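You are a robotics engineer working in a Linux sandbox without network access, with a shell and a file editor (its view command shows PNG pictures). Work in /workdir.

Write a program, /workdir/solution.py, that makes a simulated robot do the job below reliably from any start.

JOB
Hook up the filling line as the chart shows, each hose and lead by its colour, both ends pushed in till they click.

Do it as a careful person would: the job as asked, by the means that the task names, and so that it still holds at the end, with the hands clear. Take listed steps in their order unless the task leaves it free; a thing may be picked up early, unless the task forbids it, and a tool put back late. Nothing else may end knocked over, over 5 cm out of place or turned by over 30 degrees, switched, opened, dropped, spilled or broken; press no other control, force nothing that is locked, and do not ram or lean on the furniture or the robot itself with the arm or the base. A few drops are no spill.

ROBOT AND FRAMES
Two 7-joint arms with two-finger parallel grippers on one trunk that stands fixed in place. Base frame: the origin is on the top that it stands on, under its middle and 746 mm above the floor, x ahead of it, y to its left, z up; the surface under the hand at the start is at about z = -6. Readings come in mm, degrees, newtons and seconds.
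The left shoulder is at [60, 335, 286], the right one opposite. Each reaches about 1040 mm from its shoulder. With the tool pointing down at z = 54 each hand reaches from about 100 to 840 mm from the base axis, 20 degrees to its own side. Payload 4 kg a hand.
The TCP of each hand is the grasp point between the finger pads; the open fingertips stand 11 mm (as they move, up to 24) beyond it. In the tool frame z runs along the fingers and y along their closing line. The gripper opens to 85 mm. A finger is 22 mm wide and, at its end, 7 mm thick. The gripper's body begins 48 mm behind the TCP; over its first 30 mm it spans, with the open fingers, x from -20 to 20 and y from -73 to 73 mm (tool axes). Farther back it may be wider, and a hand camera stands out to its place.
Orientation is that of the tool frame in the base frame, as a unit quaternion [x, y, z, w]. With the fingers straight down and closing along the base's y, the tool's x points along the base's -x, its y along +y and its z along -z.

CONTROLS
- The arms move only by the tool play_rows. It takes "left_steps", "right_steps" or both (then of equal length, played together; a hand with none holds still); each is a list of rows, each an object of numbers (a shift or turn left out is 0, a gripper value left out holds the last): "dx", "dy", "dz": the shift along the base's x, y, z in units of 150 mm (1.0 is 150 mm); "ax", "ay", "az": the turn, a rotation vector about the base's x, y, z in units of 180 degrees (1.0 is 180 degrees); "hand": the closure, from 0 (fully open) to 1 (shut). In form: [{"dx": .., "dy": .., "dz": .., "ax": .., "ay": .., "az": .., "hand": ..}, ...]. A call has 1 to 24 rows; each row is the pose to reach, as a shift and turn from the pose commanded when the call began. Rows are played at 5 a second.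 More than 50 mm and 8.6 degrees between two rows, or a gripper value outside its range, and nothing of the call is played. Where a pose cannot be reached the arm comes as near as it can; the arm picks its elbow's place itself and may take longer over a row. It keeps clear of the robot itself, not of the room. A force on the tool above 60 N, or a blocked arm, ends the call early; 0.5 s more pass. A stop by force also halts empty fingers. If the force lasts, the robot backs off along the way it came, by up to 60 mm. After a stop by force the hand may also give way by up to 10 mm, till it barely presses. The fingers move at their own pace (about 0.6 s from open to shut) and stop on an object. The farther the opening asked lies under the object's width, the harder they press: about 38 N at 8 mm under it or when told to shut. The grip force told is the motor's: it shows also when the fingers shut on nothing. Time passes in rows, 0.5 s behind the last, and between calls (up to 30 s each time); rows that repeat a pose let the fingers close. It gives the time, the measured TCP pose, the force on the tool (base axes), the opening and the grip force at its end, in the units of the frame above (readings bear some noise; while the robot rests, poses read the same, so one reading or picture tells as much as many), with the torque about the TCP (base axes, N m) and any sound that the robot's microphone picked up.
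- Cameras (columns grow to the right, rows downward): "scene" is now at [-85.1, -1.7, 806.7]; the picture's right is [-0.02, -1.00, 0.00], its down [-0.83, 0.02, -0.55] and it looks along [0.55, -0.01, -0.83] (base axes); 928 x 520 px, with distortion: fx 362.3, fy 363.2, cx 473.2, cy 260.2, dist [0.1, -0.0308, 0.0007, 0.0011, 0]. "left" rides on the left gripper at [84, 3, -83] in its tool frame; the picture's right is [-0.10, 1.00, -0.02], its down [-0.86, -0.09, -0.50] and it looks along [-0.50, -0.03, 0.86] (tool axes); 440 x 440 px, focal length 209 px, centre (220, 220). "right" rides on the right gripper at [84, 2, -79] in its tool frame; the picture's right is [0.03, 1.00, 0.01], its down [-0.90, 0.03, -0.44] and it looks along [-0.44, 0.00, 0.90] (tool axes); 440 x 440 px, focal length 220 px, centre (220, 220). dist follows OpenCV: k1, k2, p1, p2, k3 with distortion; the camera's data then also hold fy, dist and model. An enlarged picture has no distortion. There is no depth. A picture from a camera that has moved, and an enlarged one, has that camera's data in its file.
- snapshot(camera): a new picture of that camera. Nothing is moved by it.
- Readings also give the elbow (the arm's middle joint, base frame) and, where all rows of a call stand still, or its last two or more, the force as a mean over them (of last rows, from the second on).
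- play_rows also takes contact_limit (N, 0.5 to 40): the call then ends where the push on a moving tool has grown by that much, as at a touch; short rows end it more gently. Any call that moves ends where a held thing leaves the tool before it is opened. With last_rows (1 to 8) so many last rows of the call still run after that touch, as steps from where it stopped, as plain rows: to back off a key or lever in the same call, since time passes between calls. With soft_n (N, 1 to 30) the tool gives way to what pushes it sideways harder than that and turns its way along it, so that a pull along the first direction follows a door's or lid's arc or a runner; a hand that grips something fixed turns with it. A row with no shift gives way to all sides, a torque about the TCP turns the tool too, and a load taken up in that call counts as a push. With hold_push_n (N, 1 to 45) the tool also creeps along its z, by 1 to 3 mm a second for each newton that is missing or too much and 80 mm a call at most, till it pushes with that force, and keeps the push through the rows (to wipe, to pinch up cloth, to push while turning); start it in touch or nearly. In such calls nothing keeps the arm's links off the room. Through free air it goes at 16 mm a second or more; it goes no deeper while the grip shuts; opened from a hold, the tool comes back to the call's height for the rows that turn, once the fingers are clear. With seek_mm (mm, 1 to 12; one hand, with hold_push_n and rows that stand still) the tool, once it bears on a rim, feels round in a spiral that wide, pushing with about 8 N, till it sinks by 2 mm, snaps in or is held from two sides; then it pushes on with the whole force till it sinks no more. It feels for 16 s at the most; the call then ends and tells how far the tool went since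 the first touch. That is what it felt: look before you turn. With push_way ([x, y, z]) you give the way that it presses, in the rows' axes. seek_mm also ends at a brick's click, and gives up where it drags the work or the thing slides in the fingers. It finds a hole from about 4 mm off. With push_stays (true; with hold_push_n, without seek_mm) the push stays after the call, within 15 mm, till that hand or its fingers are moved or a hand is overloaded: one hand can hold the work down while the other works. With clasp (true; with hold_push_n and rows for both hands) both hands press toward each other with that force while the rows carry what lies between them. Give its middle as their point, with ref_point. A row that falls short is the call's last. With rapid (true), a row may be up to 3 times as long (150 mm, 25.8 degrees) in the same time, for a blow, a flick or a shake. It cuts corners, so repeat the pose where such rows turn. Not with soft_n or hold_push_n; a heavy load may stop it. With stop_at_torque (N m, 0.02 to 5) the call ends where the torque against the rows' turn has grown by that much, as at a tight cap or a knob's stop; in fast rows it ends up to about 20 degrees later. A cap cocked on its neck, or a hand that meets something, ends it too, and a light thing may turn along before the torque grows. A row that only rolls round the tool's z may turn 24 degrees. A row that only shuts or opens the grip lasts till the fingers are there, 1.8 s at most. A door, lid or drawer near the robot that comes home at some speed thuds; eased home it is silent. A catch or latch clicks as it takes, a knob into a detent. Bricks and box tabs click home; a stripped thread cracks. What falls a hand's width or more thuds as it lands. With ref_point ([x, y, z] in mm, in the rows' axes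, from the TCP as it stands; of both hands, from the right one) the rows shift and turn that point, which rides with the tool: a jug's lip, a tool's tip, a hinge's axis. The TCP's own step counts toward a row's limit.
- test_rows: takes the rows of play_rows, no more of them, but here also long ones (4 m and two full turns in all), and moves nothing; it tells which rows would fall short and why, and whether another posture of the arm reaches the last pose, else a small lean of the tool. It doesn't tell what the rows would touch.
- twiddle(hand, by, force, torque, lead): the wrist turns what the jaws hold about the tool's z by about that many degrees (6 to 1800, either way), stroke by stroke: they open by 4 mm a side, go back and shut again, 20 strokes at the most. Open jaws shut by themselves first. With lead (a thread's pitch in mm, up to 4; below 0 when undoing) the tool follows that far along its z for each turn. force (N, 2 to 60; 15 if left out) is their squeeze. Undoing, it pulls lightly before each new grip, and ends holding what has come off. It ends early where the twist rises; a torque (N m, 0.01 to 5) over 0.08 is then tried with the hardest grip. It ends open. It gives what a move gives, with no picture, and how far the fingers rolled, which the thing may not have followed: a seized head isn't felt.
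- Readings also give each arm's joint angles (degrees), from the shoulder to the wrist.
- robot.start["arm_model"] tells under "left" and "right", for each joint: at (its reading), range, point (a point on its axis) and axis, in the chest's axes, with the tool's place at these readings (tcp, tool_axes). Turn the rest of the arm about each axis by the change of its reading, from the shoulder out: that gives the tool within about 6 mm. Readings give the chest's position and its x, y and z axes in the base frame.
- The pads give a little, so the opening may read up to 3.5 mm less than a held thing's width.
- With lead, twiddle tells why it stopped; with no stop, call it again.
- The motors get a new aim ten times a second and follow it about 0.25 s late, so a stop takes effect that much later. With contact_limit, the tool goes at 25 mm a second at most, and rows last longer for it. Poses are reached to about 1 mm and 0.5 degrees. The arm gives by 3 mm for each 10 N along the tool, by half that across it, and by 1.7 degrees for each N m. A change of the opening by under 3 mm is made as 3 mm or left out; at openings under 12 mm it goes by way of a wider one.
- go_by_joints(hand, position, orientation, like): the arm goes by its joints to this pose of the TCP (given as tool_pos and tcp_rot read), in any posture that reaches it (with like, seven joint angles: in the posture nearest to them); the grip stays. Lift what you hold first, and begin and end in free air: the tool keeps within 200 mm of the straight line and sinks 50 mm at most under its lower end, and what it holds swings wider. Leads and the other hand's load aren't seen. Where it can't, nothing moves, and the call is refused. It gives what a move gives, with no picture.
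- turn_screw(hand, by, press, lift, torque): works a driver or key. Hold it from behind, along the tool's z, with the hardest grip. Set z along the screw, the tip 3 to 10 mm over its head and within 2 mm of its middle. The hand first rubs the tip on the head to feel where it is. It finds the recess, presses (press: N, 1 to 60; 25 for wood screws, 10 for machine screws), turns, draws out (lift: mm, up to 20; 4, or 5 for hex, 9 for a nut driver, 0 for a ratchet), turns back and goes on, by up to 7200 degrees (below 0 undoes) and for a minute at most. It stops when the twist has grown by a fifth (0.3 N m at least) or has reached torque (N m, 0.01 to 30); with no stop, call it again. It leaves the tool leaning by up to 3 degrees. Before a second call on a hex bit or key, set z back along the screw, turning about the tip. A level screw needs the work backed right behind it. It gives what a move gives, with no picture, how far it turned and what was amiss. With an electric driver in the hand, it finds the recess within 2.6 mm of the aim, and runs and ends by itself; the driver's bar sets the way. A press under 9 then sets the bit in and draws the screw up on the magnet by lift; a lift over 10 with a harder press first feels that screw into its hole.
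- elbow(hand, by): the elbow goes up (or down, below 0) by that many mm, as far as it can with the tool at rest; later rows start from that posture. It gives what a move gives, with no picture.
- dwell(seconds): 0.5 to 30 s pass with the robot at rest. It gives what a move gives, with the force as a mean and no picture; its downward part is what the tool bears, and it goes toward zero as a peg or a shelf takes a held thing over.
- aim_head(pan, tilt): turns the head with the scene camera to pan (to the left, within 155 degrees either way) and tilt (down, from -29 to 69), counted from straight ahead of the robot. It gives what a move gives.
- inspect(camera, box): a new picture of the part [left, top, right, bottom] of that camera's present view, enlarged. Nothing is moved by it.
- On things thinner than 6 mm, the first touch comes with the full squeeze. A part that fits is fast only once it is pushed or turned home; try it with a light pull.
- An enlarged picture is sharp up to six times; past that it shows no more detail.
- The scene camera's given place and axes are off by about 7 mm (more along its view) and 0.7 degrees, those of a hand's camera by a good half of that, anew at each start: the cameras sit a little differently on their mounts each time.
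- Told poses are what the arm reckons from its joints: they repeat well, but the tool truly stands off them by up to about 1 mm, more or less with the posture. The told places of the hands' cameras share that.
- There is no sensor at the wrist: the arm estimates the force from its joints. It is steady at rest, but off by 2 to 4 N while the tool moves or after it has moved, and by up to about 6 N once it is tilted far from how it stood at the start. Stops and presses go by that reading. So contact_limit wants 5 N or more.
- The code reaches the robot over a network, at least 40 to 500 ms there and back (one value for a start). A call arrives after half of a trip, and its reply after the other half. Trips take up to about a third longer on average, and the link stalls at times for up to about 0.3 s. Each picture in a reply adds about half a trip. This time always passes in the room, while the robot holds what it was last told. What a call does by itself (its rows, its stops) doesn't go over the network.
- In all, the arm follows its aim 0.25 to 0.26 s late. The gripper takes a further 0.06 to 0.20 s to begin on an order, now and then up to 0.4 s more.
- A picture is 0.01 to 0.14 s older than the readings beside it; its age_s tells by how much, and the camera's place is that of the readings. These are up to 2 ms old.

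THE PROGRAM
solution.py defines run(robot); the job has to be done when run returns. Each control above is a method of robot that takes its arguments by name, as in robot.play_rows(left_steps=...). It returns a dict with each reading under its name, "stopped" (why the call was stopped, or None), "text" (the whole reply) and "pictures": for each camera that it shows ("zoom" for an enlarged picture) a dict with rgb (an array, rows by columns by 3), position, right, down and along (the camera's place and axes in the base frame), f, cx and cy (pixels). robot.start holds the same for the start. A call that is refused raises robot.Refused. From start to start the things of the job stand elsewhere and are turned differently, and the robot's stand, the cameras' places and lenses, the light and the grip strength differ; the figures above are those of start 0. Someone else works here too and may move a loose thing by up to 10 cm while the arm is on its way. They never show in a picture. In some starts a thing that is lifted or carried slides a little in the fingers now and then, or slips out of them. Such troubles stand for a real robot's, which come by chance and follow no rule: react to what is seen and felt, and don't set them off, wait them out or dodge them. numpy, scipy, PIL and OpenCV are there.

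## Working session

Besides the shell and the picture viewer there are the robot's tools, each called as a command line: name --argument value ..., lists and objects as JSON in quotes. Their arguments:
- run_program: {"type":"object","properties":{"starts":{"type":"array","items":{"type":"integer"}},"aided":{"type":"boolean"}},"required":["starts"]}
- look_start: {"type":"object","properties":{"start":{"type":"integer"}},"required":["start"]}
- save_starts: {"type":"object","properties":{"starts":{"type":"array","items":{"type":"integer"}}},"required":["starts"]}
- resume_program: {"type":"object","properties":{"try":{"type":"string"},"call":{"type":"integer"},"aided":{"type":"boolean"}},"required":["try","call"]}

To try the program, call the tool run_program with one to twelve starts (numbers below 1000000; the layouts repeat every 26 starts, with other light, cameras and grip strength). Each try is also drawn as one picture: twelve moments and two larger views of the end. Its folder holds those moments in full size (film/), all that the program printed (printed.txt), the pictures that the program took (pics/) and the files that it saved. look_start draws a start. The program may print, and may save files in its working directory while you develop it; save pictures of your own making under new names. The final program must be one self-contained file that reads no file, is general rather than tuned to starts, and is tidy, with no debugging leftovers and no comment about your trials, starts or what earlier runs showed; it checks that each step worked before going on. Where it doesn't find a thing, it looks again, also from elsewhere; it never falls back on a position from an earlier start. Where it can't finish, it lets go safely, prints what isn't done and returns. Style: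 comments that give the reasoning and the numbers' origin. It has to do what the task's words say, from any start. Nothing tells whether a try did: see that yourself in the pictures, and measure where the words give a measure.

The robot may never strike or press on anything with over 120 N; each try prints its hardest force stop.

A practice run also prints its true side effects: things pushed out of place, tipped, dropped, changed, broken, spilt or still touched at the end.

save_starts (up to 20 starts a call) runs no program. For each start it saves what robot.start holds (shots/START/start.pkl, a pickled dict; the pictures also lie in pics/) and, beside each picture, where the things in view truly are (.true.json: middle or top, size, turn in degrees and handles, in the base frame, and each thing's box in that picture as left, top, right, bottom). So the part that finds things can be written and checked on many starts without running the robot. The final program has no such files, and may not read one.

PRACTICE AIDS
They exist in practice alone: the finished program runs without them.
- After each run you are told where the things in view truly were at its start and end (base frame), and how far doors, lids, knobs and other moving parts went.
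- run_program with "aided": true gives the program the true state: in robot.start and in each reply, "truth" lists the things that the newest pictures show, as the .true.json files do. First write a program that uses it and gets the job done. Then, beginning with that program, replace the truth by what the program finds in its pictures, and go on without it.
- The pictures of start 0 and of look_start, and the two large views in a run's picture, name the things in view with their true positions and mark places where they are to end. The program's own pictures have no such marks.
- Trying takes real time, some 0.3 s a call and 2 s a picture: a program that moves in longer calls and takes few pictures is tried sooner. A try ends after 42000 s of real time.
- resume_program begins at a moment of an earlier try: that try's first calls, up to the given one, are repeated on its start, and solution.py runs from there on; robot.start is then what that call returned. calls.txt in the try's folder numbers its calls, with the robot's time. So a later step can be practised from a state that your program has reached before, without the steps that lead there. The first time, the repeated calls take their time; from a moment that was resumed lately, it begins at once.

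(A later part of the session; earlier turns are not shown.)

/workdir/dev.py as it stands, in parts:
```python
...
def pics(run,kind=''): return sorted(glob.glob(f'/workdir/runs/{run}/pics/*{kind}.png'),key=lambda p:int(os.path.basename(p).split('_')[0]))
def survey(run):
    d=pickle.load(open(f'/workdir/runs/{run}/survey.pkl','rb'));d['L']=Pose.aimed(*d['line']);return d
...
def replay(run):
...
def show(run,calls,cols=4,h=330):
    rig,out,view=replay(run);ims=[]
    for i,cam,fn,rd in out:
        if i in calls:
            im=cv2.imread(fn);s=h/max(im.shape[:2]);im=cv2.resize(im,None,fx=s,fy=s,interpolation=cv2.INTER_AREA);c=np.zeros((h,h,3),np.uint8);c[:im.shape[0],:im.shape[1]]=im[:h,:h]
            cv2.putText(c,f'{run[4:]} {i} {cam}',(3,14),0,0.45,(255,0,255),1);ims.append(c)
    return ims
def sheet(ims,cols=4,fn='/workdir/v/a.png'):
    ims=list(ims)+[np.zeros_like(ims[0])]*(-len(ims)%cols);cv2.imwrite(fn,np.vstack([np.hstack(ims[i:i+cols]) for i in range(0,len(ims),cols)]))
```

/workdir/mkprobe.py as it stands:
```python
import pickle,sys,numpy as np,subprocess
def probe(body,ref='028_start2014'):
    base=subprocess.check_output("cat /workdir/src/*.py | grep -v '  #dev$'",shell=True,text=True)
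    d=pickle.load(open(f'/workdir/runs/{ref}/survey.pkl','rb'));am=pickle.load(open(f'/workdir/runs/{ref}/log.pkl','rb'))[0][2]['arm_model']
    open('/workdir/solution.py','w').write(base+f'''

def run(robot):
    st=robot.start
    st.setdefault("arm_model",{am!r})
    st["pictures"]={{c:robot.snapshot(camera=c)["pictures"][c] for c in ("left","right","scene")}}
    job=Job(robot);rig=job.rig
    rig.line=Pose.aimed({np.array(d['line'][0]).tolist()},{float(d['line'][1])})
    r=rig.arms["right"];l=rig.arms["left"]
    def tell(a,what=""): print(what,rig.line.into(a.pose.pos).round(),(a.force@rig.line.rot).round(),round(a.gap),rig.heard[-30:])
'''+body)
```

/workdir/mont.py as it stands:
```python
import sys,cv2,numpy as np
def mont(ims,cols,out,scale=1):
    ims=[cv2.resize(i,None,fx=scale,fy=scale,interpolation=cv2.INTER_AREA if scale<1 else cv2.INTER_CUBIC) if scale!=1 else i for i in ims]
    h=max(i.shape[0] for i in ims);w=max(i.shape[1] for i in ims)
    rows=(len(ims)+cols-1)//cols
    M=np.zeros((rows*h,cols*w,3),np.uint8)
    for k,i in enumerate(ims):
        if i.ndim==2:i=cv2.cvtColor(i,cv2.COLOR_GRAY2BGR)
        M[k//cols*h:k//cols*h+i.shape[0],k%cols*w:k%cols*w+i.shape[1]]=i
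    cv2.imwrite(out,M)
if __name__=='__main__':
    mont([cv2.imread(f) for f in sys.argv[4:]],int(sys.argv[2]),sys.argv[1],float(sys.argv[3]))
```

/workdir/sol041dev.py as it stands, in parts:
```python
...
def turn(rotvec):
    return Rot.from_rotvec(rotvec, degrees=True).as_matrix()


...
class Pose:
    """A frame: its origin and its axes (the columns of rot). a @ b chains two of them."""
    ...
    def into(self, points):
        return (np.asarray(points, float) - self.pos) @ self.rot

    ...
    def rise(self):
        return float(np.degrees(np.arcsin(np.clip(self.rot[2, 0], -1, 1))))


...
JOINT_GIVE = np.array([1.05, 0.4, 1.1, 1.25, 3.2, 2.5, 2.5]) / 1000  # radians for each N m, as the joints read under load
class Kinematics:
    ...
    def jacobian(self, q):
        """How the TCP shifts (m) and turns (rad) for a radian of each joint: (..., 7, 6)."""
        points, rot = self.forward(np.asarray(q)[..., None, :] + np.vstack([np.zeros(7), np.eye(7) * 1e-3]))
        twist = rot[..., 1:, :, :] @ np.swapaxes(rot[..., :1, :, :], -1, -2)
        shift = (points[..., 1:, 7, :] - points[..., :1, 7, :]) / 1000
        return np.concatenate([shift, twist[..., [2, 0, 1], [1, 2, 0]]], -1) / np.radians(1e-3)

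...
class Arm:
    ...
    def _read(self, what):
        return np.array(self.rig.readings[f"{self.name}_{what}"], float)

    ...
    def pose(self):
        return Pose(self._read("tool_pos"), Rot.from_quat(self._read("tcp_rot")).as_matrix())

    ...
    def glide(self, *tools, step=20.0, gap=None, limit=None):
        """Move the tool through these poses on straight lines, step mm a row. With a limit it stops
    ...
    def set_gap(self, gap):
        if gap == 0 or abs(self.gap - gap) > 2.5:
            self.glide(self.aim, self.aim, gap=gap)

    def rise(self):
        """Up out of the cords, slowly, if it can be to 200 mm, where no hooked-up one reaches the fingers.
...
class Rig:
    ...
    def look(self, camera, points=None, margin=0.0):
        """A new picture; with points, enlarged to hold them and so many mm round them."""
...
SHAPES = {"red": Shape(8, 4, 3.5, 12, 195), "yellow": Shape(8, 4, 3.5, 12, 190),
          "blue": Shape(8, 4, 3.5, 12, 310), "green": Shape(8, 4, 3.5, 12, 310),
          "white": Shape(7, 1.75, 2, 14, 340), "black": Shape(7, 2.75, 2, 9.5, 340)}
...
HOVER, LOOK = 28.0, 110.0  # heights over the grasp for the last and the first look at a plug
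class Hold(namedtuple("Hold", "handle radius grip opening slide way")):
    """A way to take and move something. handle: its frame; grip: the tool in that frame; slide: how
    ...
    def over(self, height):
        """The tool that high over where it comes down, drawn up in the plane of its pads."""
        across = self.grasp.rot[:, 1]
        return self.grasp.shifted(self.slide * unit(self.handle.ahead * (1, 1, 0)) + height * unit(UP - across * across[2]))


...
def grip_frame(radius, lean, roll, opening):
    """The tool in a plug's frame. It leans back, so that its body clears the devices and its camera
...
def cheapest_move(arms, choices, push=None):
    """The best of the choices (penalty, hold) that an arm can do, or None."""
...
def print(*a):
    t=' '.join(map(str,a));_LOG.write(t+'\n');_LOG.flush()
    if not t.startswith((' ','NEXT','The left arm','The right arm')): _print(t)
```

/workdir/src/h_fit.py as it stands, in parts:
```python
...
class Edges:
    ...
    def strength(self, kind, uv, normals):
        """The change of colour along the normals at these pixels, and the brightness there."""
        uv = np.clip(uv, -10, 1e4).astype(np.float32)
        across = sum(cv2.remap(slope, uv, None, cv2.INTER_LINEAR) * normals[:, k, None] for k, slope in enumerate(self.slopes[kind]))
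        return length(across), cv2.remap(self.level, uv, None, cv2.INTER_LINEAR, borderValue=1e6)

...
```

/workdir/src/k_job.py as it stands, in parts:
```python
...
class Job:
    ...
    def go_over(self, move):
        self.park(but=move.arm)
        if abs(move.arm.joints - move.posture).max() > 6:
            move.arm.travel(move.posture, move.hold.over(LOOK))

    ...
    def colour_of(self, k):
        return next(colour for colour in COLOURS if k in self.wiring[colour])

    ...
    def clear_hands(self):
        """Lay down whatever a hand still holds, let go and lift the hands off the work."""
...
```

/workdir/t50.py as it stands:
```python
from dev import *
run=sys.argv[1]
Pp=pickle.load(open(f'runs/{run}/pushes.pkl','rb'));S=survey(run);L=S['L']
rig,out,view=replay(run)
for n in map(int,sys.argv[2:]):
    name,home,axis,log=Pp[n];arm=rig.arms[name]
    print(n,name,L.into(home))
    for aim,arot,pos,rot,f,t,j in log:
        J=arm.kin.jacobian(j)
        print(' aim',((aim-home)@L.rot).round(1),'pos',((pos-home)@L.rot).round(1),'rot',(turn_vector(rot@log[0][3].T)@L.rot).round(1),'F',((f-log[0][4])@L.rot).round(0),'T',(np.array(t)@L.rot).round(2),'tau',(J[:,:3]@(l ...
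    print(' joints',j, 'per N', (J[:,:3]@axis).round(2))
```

View /workdir/v/a.png

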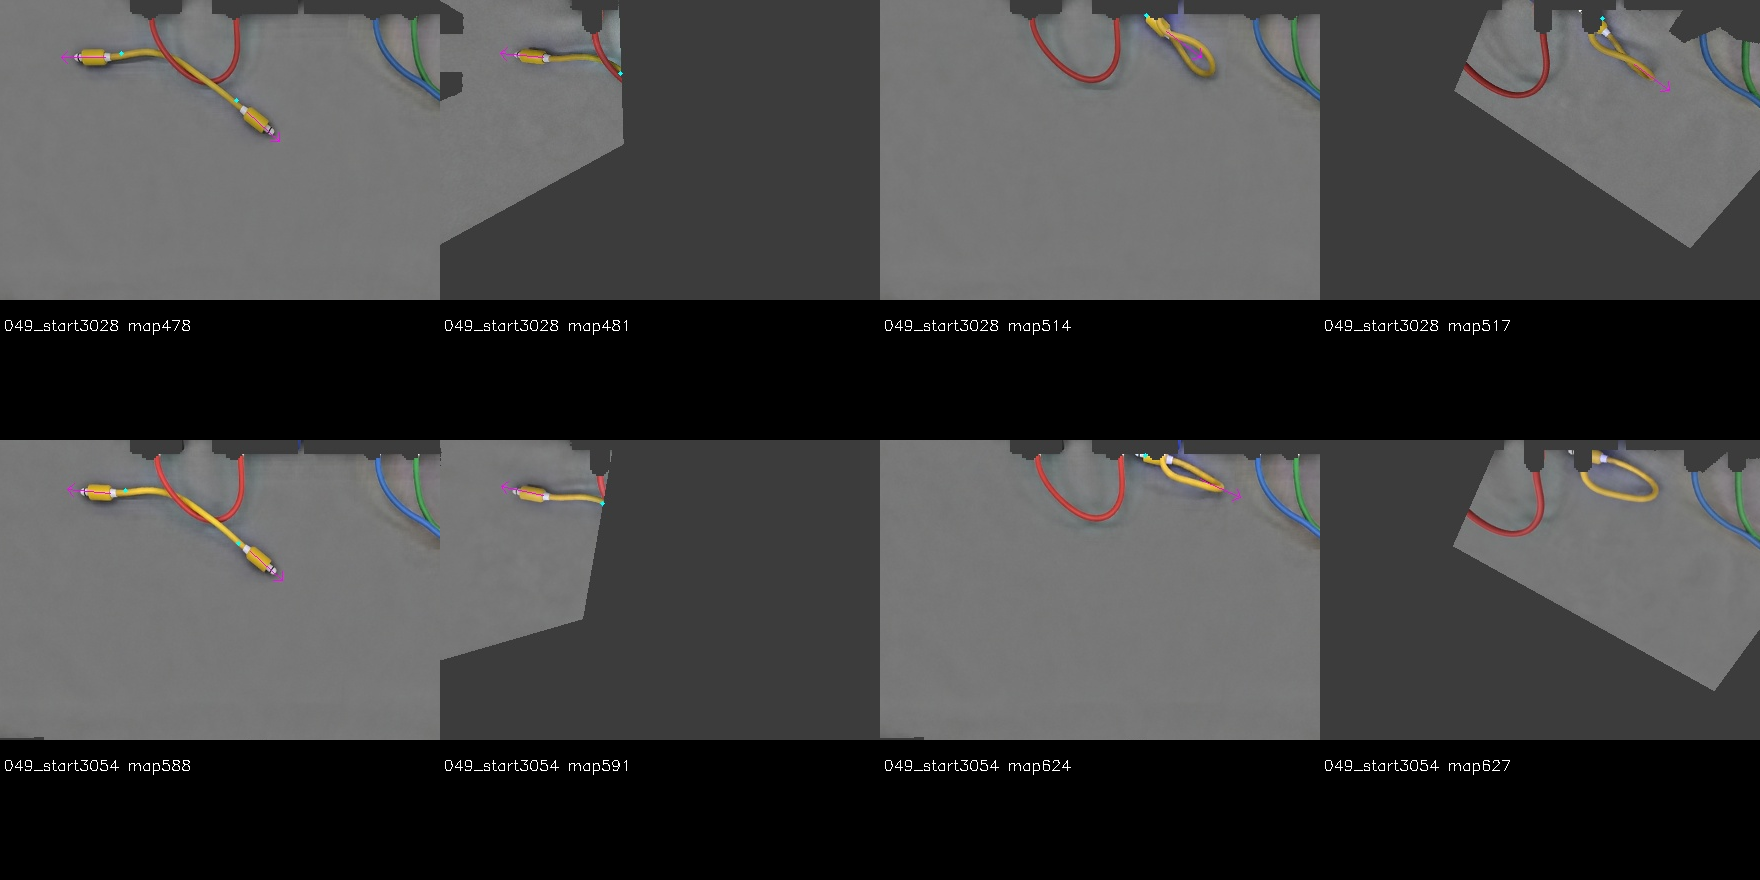

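```bash
cd /workdir && python3 - <<'E'
from dev import *
log=pickle.load(open('/workdir/runs/049_start3028/log.pkl','rb'));L=survey('049_start3028')['L']
for i in range(483,493):
    n,a,r=log[i];rows=a.get('left_steps')
    print(i,n,len(rows) if rows else '',r.get('t'),r.get('heard'),L.into(r['left_tool_pos']).round() if 'left_tool_pos' in r else '',r.get('left_finger_gap'),r.get('left_wrist_force'))
E
grep -A22 "HOOK right SWITCH START" runs/049_start3054/log.txt | cut -c1-200
```

```text
483 go_by_joints  899.9 None [-62.  74. 139.] 25.5 [2.3, 3.1, 1.0]
484 play_rows 2 900.9 None [-62.  73. 110.] 28.9 [2.5, 0.3, -0.1]
485 play_rows 3 903.6 None [-62.  74.  58.] 28.9 [2.8, 1.0, -0.3]
486 inspect  None None  None None
487 play_rows 2 905.8 None [-61.  74.  29.] 28.9 [1.4, 0.8, -0.7]
488 play_rows 2 907.2 None [-61.  74.  30.] 16.0 [1.4, 0.6, -0.3]
489 play_rows 24 921.9 thud [-140. -150.   93.] 16.0 [1.0, 0.6, -2.2]
490 play_rows 7 927.2 None [ -54. -149.   64.] 16.0 [2.1, 2.4, 0.5]
491 inspect  None None  None None
492 play_rows 1 928.6 None [ -42. -150.   64.] 16.0 [2.5, 0.0, -0.7]
  HOOK right SWITCH START swing 60 at [ -97. -632.    7.] h-60 lean 10 roll 0 endroll 0 open 26 slide 0 cost 4.7 to [ -70. -590.]
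  lying white [ 382.5 -503.5    3.5] h-61.3 r-2.9 3.2 0.82
  took right gap 14.4 grip 44.8 off [ 0.16 -0.46  0.46]
  held [-1.1 -0.   0.6] h-0.3 r0.2 0.85
  hole [ 0.   -0.83  0.72]
  push cap 29 [ 0.3 -0.3] -17.1:0 -13.5:-0 -11.2:-0 -9.6:1 -8.1:6 -5.1:6 -4.2:10 -3.6:13 -3.1:19 -1.9:21 -1.3:25 -1.3:26 -1.1:24 -1.0:24 -1.1:25 -1.0:25 -1.1:24+5 -1.1:25+10 -1.1:25+15 -1.1:26+20 -1.1
  disc [0.  0.  0.4] 0.69
  standout [-1.7  0.  -0. ] h-0.3 r-0.1 0.87
  standout [-0.8  0.  -0.4] h-0.4 r1.3 0.85
  disc [ 0.  -0.6  1.6] 0.84
  standout [-2.1  0.1  0.2] h-0.3 r0.0 0.99
  JUDGE SWITCH START False
  rise right [ -19. -591.   66.] [-51.   1. 100.]
  AGAIN right SWITCH START at [ -29. -590.   46.] h-0 lean 10 roll 0 endroll 0 open 24 slide 0 cost 3.3 to [ -19. -590.]
  disc [-0.  -0.8  1. ] 0.87
  standout [-2.2 -0.   0.3] h-0.4 r0.4 0.99
  push cap 35 [-0.1 -0.6] -4.0:0 -4.1:6 -4.1:13 -4.0:18 -3.7:23 -3.4:27 -3.3:27 -3.4:28 -3.3:28 -3.3:28+5 -3.3:27+10 -3.4:29+15 -3.3:28+20 [-0.3 -0.3]
  disc [ 0. -1.  1.] 0.87
  standout [-1.6  0.1  0.1] h-0.4 r-0.1 0.99
  JUDGE SWITCH START False
  rise right [ -44. -590.   67.] [-26.   0. 100.]
  AGAIN right SWITCH START at [ -29. -590.   46.] h-0 lean 10 roll 0 endroll 0 open 24 slide 0 cost 3.0 to [ -19. -590.]
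  disc [-0.  -0.8  1.2] 0.86
```

```bash
cd /workdir && grep -A42 "HOOK right SWITCH START" runs/049_start3054/log.txt | tail -22 | cut -c1-220; grep -B2 "JUDGE SWITCH" runs/049_start3054/log.txt | tail -4;  grep -A8 "HOOK right SWITCH START" runs/049_start3028/log.txt | cut -c1-220; grep -c "push cap" runs/049_start3054/log.txt; python3 t50.py 049_start3054 7 9| cut -c1-200
```

```text
  AGAIN right SWITCH START at [ -29. -590.   46.] h-0 lean 10 roll 0 endroll 0 open 24 slide 0 cost 3.0 to [ -19. -590.]
  disc [-0.  -0.8  1.2] 0.86
  standout [-1.8 -0.   0.2] h-0.4 r0.3 0.97
  push cap 37 [-0.1 -0. ] -2.3:0 -2.2:4 -2.1:11 -2.1:15 -2.0:20 -1.9:25 -1.6:30 -1.5:35 -1.4:37 -1.4:37 -1.4:37 -1.4:37+5 -1.2:37+10 -1.4:38+15 [0.3 0.5]
  disc [-0.  -0.8  1.2] 0.87
  standout [-2.   0.2  0.2] h-1.0 r0.2 0.98
  JUDGE SWITCH START False
  rise right [ -47. -589.   66.] [-23.   0. 100.]
  AGAIN right SWITCH START at [ -29. -590.   46.] h-0 lean 10 roll 0 endroll 0 open 24 slide 0 cost 3.0 to [ -19. -590.]
  disc [-0.  -0.8  1. ] 0.87
  standout [-2.   0.2  0.3] h-0.8 r0.3 0.98
  push cap 44 [-0.1 -0. ] -2.5:0 -2.3:6 -2.4:12 -2.3:17 -2.3:22 -2.0:27 -1.9:31 -1.9:36 -1.8:40 -1.7:45 -1.5:45 -1.5:44+5 [-0.5 -0. ]
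  disc [-0.  -0.8  1.2] 0.87
  standout [-2.3  0.1  0.3] h-0.9 r0.3 1.0
  JUDGE SWITCH START True
  rise right [ -46. -590.   65.] [-24.   0. 100.]
NEXT blue [(9, [-353.0, -360.0], 'left'), (29, [-273.0, 14.0], 'right')] call 434
  lying blue [ 132.1 -224.3    4.8] h-106.6 r-1.3 3.4 1.0
  HOOK left NOZZLES A swing 106 at [-354. -355.    8.] h-106 lean 10 roll 0 endroll -15 open 28 slide 0 cost 5.3 to [-120. -475.]
  lying blue [ 132.2 -224.2    3.3] h-106.5 r-0.4 2.0 1.0
  took left gap 16.4 grip 44.7 off [-0.55  0.01 -0.08]
  held [-0.6  0.6  0.4] h-0.2 r-0.1 1.0
--
  disc [-0.  -2.6  4.4] 0.9
  standout [-2.1  0.3 -0.2] h-0.4 r-0.6 0.97
  JUDGE SWITCH START True
  HOOK right SWITCH START swing 100 at [-184. -642.    7.] h-100 lean 10 roll 0 endroll 0 open 26 slide 0 cost 5.2 to [-120. -590.]
  lying white [ 296.  -511.9    5. ] h-100.6 r-2.6 4.9 0.89
  took right gap 14.1 grip 40.6 off [-0.06 -0.26 -0.39]
  held [-0.3  0.2  1. ] h-0.5 r0.8 0.87
  hole [0.   0.36 1.99]
  push cap 41 [ 0.1 -0. ] -16.3:0 -13.5:-0 -11.3:1 -8.2:3 -6.9:6 -3.6:5 -2.5:8 -1.4:11 2.6:10! [ 0.3 -1.2]
  disc [-0.   0.6  3. ] 0.86
  standout [ 0.7 -0.   0.1] h-0.1 r-0.1 0.96
  JUDGE SWITCH START True
15
7 right [ -44.49 -590.     65.17]
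 aim [0.1 0.5 1.5] pos [-4.  -0.1 -0.6] rot [0. 0. 0.] F [0. 0. 0.] T [0.1  0.27 0.03] tau [0. 0. 0. 0. 0. 0. 0.]
 aim [3.1 0.5 1.5] pos [-4.1 -0.1 -0.6] rot [-0.   0.   0.1] F [-6.  1.  2.] T [-0.04  0.42 -0.02] tau [ 0.5 -0.6 -0.2 -2.4 -1.2  0.1  0. ]
 aim [6.1 0.4 2.2] pos [-4.1 -0.2 -0.8] rot [ 0.6 -0.1 -0.2] F [-13.   1.   2.] T [0.05 0.38 0.  ] tau [ 1.3 -2.  -0.2 -6.  -3.   0.3  0. ]
 aim [9.1 0.3 3.1] pos [-4.  -0.2 -0.8] rot [0.1 0.  0. ] F [-18.   2.   2.] T [-0.03  0.56  0.09] tau [ 1.6 -3.1  0.1 -8.4 -4.1  0.4  0. ]
 aim [12.2  0.3  4. ] pos [-3.7 -0.3 -0.8] rot [ 0.2 -0.2  0. ] F [-23.   1.   1.] T [-0.05  0.68  0.1 ] tau [  2.5  -4.5  -0.  -10.9  -5.5   0.2   0. ]
 aim [15.2  0.2  4.8] pos [-3.4 -0.4 -0.6] rot [ 0.1 -0.1  0.5] F [-27.   2.   2.] T [-0.17  0.67  0.12] tau [  2.7  -5.    0.1 -12.7  -6.3   0.3   0. ]
 aim [18.2  0.2  5.7] pos [-3.3 -0.6 -0.4] rot [0.2 0.  0.6] F [-27.   1.  -0.] T [-0.23  0.67 -0.07] tau [  3.1  -5.7   0.1 -12.9  -6.5   0.2   0. ]
 aim [21.2  0.1  6.5] pos [-3.4 -0.6 -0.5] rot [-0.2 -0.2  0.9] F [-28.   1.   1.] T [-0.14  0.49 -0.07] tau [  3.3  -5.5  -0.3 -12.9  -6.4  -0.    0. ]
 aim [24.2 -0.   7.4] pos [-3.3 -0.6 -0.3] rot [-0.3 -0.   0.9] F [-28.   1.   0.] T [-0.11  0.51 -0.16] tau [  3.5  -5.9  -0.3 -13.4  -6.7  -0.    0. ]
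 aim [24.2  0.1  7.3] pos [-3.3 -0.7 -0.3] rot [ 0.  -0.1  0.9] F [-28.   1.   0.] T [-0.02  0.52 -0.01] tau [  3.4  -5.7  -0.4 -13.   -6.5  -0.1   0. ]
 aim [24.2  0.2  7.2] pos [-3.3 -0.3 -0.2] rot [ 0.1 -0.1  0.1] F [-27.  -1.   1.] T [ 0.04  0.65 -0.06] tau [  3.9  -5.6  -1.  -12.6  -6.4  -0.5   0. ]
 aim [24.2  0.2  7.2] pos [-3.4 -0.4 -0.3] rot [ 0.1 -0.5  0.2] F [-29.  -0.  -0.] T [-0.04  0.44 -0.05] tau [  3.9  -6.1  -0.7 -13.2  -6.7  -0.5   0. ]
 aim [24.2  0.2  7.2] pos [-3.3 -0.3 -0.3] rot [ 0.2 -0.3  0.5] F [-28.  -1.   1.] T [0.1  0.38 0.08] tau [  4.   -5.6  -1.2 -12.7  -6.5  -0.6   0. ]
 joints [ 20.8  47.2  66.2 125.7 106.5 -50.1  92.4] per N [ 0.13 -0.21 -0.02 -0.47 -0.23 -0.01  0.  ]
9 right [ -44.49 -590.     65.17]
 aim [-2.5 -0.   0. ] pos [-2.5 -0.1 -0. ] rot [0. 0. 0.] F [0. 0. 0.] T [ 0.16  0.03 -0.01] tau [0. 0. 0. 0. 0. 0. 0.]
 aim [ 0.5 -0.   0. ] pos [-2.3  0.1  0.1] rot [-0.3  0.6 -0.1] F [-6. -0.  2.] T [-0.    0.03  0.13] tau [ 0.9 -0.7 -0.8 -2.6 -1.   0.   0. ]
 aim [ 3.5 -0.3  0.9] pos [-2.4 -0.2 -0.5] rot [-0.1  0.5  0.2] F [-12.   1.   1.] T [ 0.01 -0.18  0.22] tau [ 1.2 -2.3 -0.4 -6.2 -2.2  0.7  0. ]
 aim [ 6.5 -0.5  2. ] pos [-2.3  0.2 -0.4] rot [-0.5  0.6 -0. ] F [-17.   0.   1.] T [0.09 0.03 0.06] tau [ 2.1 -3.3 -1.  -8.7 -3.1  0.6  0. ]
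 aim [ 9.5 -0.7  3. ] pos [-2.3 -0.2 -0.6] rot [-0.1  0.2 -0. ] F [-22.   2.   2.] T [-0.08  0.21  0.1 ] tau [  2.   -4.2  -0.6 -11.2  -3.9   1.2   0. ]
 aim [12.6 -0.7  4.2] pos [-2.   0.1 -0.3] rot [ 0.   0.7 -0.1] F [-27.   2.   0.] T [-0.08  0.4  -0.14] tau [  2.9  -5.7  -0.9 -13.7  -4.9   1.3   0. ]
 aim [15.6 -1.   5.1] pos [-1.9  0.3 -0.4] rot [-0.4  0.6 -0.3] F [-31.   1.  -1.] T [0.16 0.43 0.01] tau [  3.4  -7.   -1.  -16.1  -5.6   1.4   0. ]
 aim [18.6 -1.2  6.1] pos [-1.9 -0.1 -0.5] rot [-0.   0.5  0.1] F [-36.   2.   0.] T [ 0.13  0.44 -0.04] tau [  3.9  -7.8  -1.3 -18.5  -6.6   1.6   0. ]
 aim [21.6 -1.4  7.2] pos [-1.8 -0.2 -0.2] rot [-0.1  0.5  0.1] F [-40.   3.  -0.] T [-0.05  0.53  0.05] tau [  4.2  -8.9  -1.1 -21.   -7.4   2.1   0. ]
 aim [24.5 -1.3  8. ] pos [-1.7 -0.  -0.3] rot [-0.2  0.3  0.1] F [-45.   2.   0.] T [-0.05  0.69  0.11] tau [  5.2  -9.7  -2.  -22.9  -8.2   1.6   0. ]
 aim [27.5 -1.5  9. ] pos [-1.5 -0.9 -0.1] rot [-0.5  0.5  0.8] F [-45.   2.   0.] T [-0.04  0.66 -0.05] tau [  5.1  -9.7  -1.8 -23.3  -8.3   1.9   0. ]
 aim [27.5 -0.8  9.1] pos [-1.5 -0.5 -0. ] rot [-0.3  0.3  0.4] F [-44.   1.  -1.] T [-0.05  0.66 -0.2 ] tau [  5.3 -10.   -2.  -22.7  -8.1   1.5   0. ]
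 joints [ 12.7  39.   50.7 125.1 114.2 -37.4  85.4] per N [ 0.13 -0.22 -0.06 -0.51 -0.18  0.03  0.  ]
```

```bash
cd /workdir && rm -f v/a.png && python3 - <<'E'
from dev import *
run='049_start3054'
rig,out,view=replay(run)
calls=[o[0] for o in out]
c=[c for c in calls if 302<c<380]+[731]
print(c)
sheet(show(run,[303,308,313,318,319,320,321,343,345,346,347,348,731,736],h=440),4)
E
```

```text
[303, 308, 309, 312, 317, 343, 345, 349, 373, 377, 731]
```

View /workdir/v/a.png

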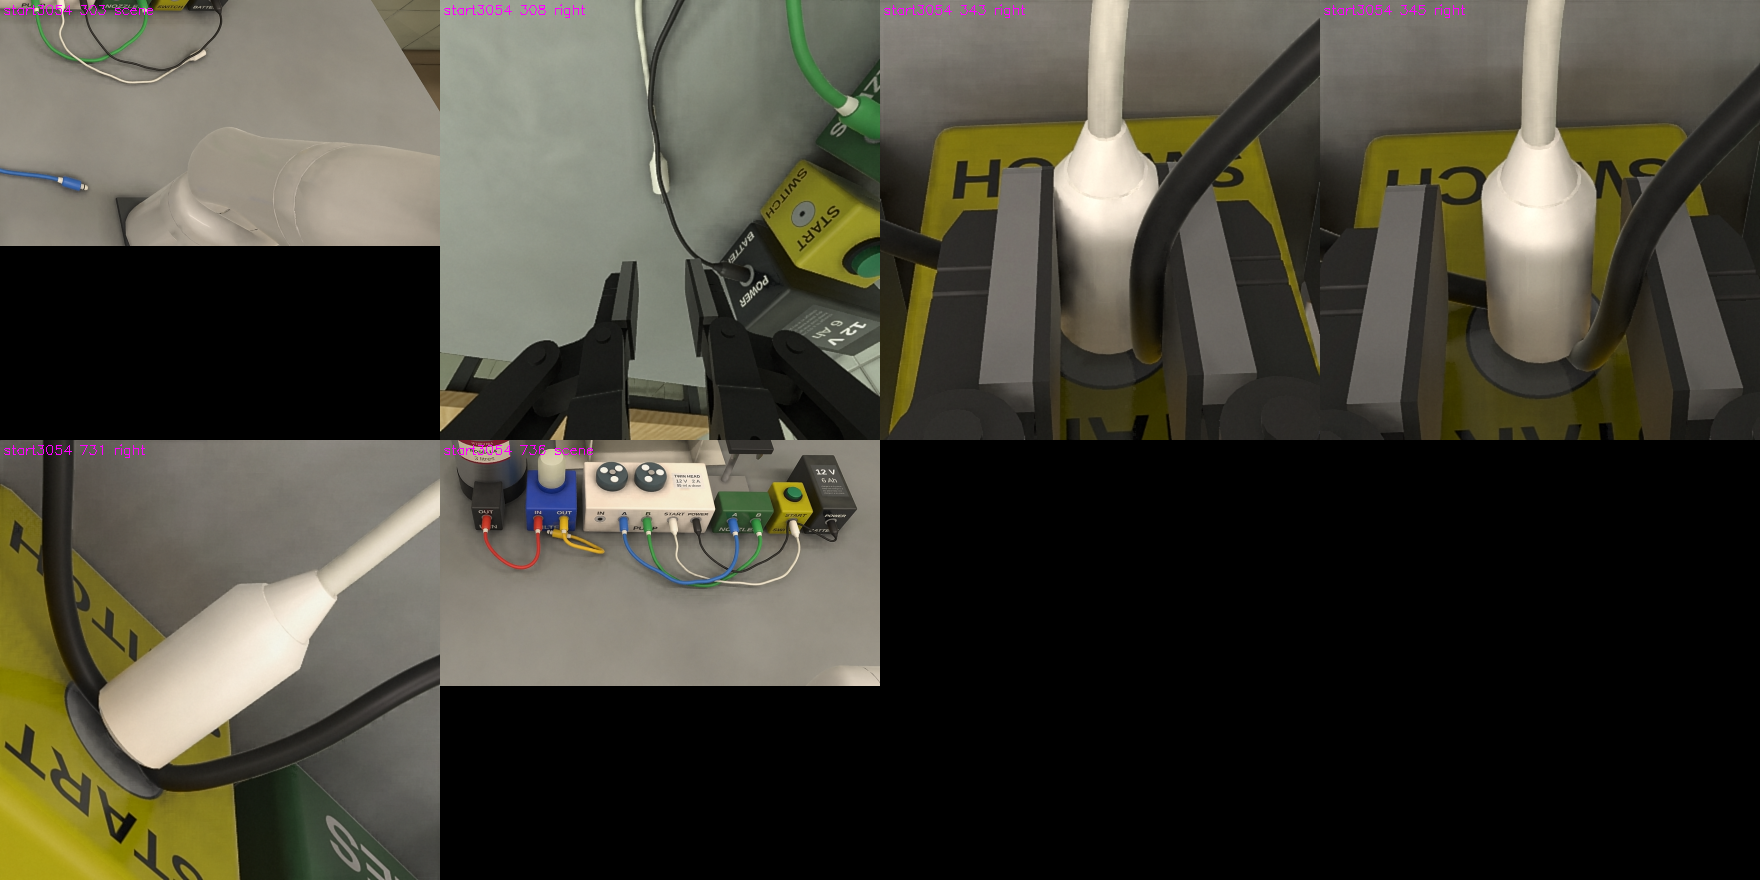

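```bash
cd /workdir && cat > p1.py <<'E'
from mkprobe import probe
import pickle
log=pickle.load(open('/workdir/runs/049_start3028/log.pkl','rb'))
probe(f'''
    a=l;calls={[log[i][1]['left_steps'] for i in (489,490)]!r}
    pts=rig.line.out([(20,120,80),(20,-300,80),(-260,120,0),(-260,-300,0)])
    for rows in calls:
        base=a.aim
        poses=[Pose(base.pos+150*np.array([w['dx'],w['dy'],w['dz']]),turn(180*np.array([w['ax'],w['ay'],w['az']]))@base.rot) for w in rows]
        for i in range(0,len(poses),3):
            a.glide(*poses[i:i+3],limit=12,step=30);tell(a)
            rig.look("scene",pts)
''','049_start3028')
E
python3 p1.py
```

```text
(no output)
```

resume_program --try "049_start3028" --call 488

```text
start 3028: the program ran to its end; ended at 936 s after 25 calls; force stops 0; side effects: yellow hose a is still touched; picture: runs/050_start3028/film.png
truly, at the start (base frame, mm): red hose middle [382.0, 65.0, -2.0]; red coupler middle [322.0, 167.0, 1.0], turned -149.0 degrees; red coupler middle [418.0, -49.0, 1.0], turned 11.0 degrees; yellow hose middle [347.0, 104.0, 2.0]; yellow coupler middle [356.0, 218.0, 1.0], turned 178.0 degrees; yellow coupler middle [351.0, -11.0, 1.0], turned 1.0 degrees; blue hose middle [178.0, -39.0, -3.0]; blue coupler middle [215.0, 138.0, 1.0], turned -1.0 degrees; blue coupler middle [136.0, -214.0, 1.0], turned 145.0 degrees; green hose middle [303.0, -541.0, -3.0]; green coupler middle [357.0, -370.0, 1.0], turned 172.0 degrees; green coupler middle [214.0, -695.0, 1.0], turned -32.0 degrees; white lead middle [391.0, -229.0, -4.0]; white plug middle [268.0, -93.0, 0.0], turned -107.0 degrees; white plug middle [429.0, -409.0, 0.0], turned -16.0 degrees; black lead middle [276.0, -298.0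, -4.0]
truly, at the end (base frame, mm): red hose middle [415.0, 67.0, 33.0]; red coupler middle [480.0, 123.0, 39.0], turned -91.0 degrees; yellow hose middle [410.0, -44.0, 15.0]; yellow coupler middle [443.0, -26.0, 39.0], turned -90.0 degrees; yellow coupler middle [464.0, 18.0, 1.0], turned -38.0 degrees; blue hose middle [392.0, -250.0, 29.0]; blue coupler middle [476.0, -141.0, 39.0], turned 90.0 degrees; blue coupler middle [473.0, -351.0, 39.0], turned 89.0 degrees; green hose middle [393.0, -284.0, 22.0]; green coupler middle [475.0, -187.0, 39.0], turned 61.0 degrees; green coupler middle [471.0, -396.0, 39.0], turned 89.0 degrees; white lead middle [391.0, -336.0, 25.0]; white plug middle [475.0, -237.0, 39.0], turned 89.0 degrees; white plug middle [471.0, -466.0, 39.0], turned 89.0 degrees; black lead middle [380.0, -406.0, 21.0]; black plug middle [472.0, -282.0, 39.0], turned -84.0 degrees
 [-61.  73.  80.] [ 1.  1. -2.] 16 
 [-92.  73.  97.] [ 1.  1. -2.] 16 
 [-123.   56.   97.] [ 2.  3. -1.] 16 
 [-128.    4.   96.] [2. 4. 0.] 16 
 [-132.  -43.   96.] [ 0.  2. -1.] 16 
 [-136.  -86.   95.] [ 3.  1. -2.] 16 
 [-138. -122.   94.] [ 2.  1. -1.] 16 
 [-140. -150.   93.] [ 2.  0. -1.] 16 
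 [ -88. -149.   94.] [ 2.  2. -0.] 16 
 [ -54. -150.   79.] [1. 1. 0.] 16 
 [ -54. -149.   64.] [1. 1. 1.] 16
```

```bash
cd /workdir && rm -f v/a.png && python3 - <<'E'
from dev import *
fs=pics('050_start3028','zoom')[-11:]
ims=[cv2.resize(cv2.imread(f),(440,380)) for f in fs]
sheet(ims,4)
E
```

```text
(no output)
```

View /workdir/v/a.png

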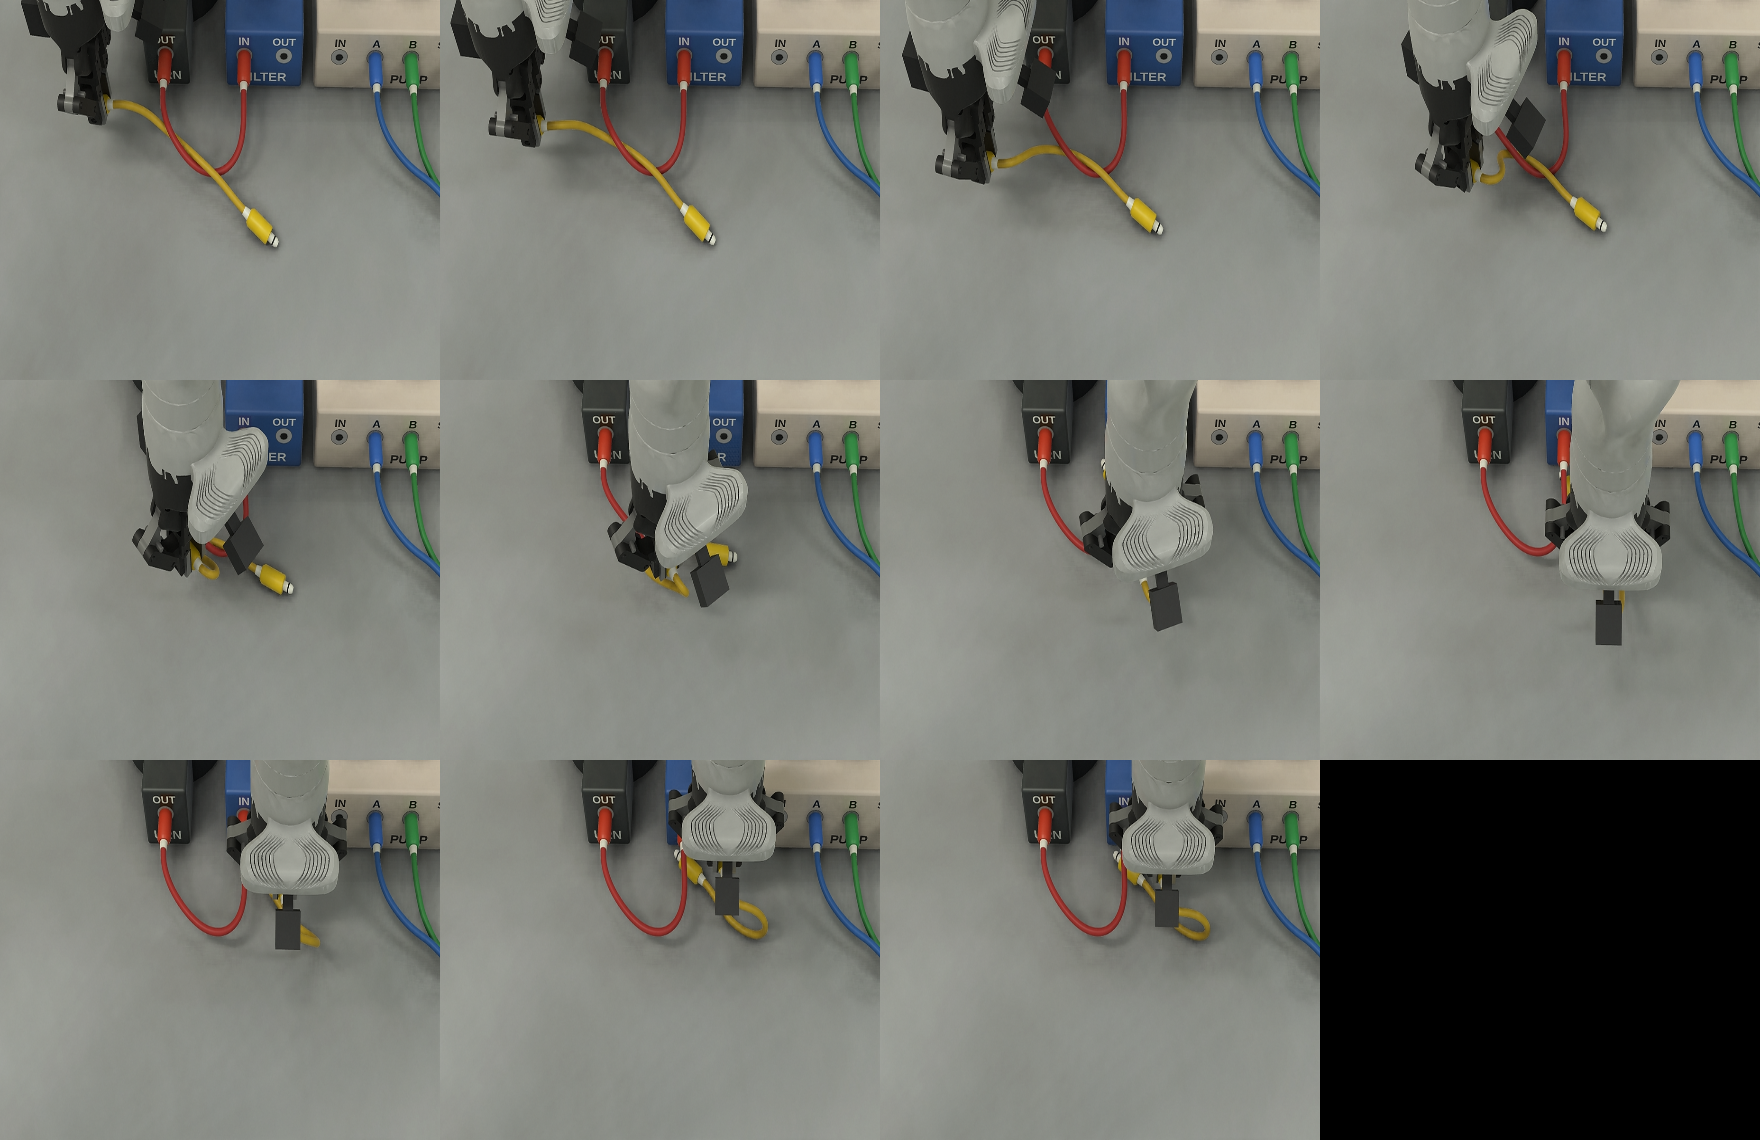

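```bash
cd /workdir && cat > p1.py <<'E'
from mkprobe import probe
probe('''
    rig.arms["left"].set_gap(28);l.rise()
    job.wiring={'red':[0,1],'yellow':[2,3],'blue':[4,8],'green':[5,9],'white':[6,10],'black':[7,11]}
    for k in (1,4,10,7):
        rig.plugged={j:True for j in range(12) if j not in (k,2,3)}
        socket=job.survey.socket(k);radius=SHAPES[job.colour_of(k)].body;axis=socket.ahead
        move=cheapest_move(job.arms,[(0,Hold(socket,radius,grip_frame(radius,10,0,0),2*radius+10,0,[socket]))],47*axis)
        a=move.arm;job.go_over(move);a.glide(move.hold.over(HOVER),move.hold.grasp,gap=move.hold.opening,limit=8);a.set_gap(0)
        base,p0,f0=a.aim,a.pose.pos,a.force;n=len(rig.heard)
        jac=a.kin.jacobian(a.joints);give=(jac.T*JOINT_GIVE@jac)[:,:3]*np.repeat([1000,np.degrees(1)],3)[:,None]
        t=[]
        for F in range(9,50,3):
            s=-F*give@axis
            ok=a.glide(Pose(base.pos+s[:3],turn(s[3:])@base.rot),step=5)
            t.append("%d>%.1f:%.0f"%(F,(a.pose.pos-p0)@axis,(a.force-f0)@axis))
            if not ok or (a.pose.pos-p0)@axis<-10: break
        print(k,a.name,round(a.kin.strength(a.joints,axis)),a._read("grip_force")," ".join(t),a.gap,rig.heard[n:],rig.readings["stopped"])
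        job.clear_hands()
''','049_start3028')
E
python3 p1.py
```

```text
(no output)
```

resume_program --try "049_start3028" --call 488

```text
start 3028: the program ran to its end; ended at 1062 s after 74 calls; force stops 0; side effects: none; picture: runs/051_start3028/film.png
truly, at the start (base frame, mm): red hose middle [382.0, 65.0, -2.0]; red coupler middle [322.0, 167.0, 1.0], turned -149.0 degrees; red coupler middle [418.0, -49.0, 1.0], turned 11.0 degrees; yellow hose middle [347.0, 104.0, 2.0]; yellow coupler middle [356.0, 218.0, 1.0], turned 178.0 degrees; yellow coupler middle [351.0, -11.0, 1.0], turned 1.0 degrees; blue hose middle [178.0, -39.0, -3.0]; blue coupler middle [215.0, 138.0, 1.0], turned -1.0 degrees; blue coupler middle [136.0, -214.0, 1.0], turned 145.0 degrees; green hose middle [303.0, -541.0, -3.0]; green coupler middle [357.0, -370.0, 1.0], turned 172.0 degrees; green coupler middle [214.0, -695.0, 1.0], turned -32.0 degrees; white lead middle [391.0, -229.0, -4.0]; white plug middle [268.0, -93.0, 0.0], turned -107.0 degrees; white plug middle [429.0, -409.0, 0.0], turned -16.0 degrees; black lead middle [276.0, -298.0, -4.0]
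truly, at the end (base frame, mm): red hose middle [370.0, 90.0, 15.0]; red coupler middle [480.0, 123.0, 39.0], turned -90.0 degrees; red coupler middle [278.0, 20.0, 1.0], turned 141.0 degrees; yellow hose middle [389.0, 102.0, 3.0]; yellow coupler middle [482.0, 168.0, 1.0], turned -52.0 degrees; yellow coupler middle [284.0, 56.0, 1.0], turned 114.0 degrees; blue hose middle [338.0, -275.0, 12.0]; blue coupler middle [291.0, -115.0, 1.0], turned 173.0 degrees; blue coupler middle [473.0, -351.0, 39.0], turned 90.0 degrees; green hose middle [396.0, -283.0, 16.0]; green coupler middle [475.0, -187.0, 39.0], turned 57.0 degrees; green coupler middle [471.0, -396.0, 39.0], turned 93.0 degrees; white lead middle [350.0, -326.0, 7.0]; white plug middle [475.0, -237.0, 39.0], turned 88.0 degrees; white plug middle [351.0, -488.0, 0.0], turned 58.0 degrees; black lead middle [336.0, -420.0, 7.0]
1 left 41 41.0 9>0.0:8 12>-0.1:11 15>-0.1:14 18>-0.1:16 21>-0.2:19 24>-0.2:21 27>-0.8:23 30>-2.8:21 33>-19.2:1 16.3 pop None
4 right 49 40.8 9>0.0:6 12>-0.1:10 15>-0.1:12 18>-0.1:14 21>-0.1:16 24>-0.2:19 27>-0.2:21 30>-0.3:24 33>-0.3:26 36>-1.6:26 39>-7.8:11 42>-21.1:1 16.0 pop None
10 right 53 40.6 9>-0.1:7 12>-1.4:9 15>-2.5:9 18>-4.7:5 21>-8.1:3 24>-9.0:4 27>-10.8:4 14.1 pop None
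7 right 48 41.1 9>-0.1:9 12>-0.1:10 15>-0.1:15 18>-0.2:16 21>-2.0:15 24>-3.3:17 27>-14.7:1 14.1 pop None
```

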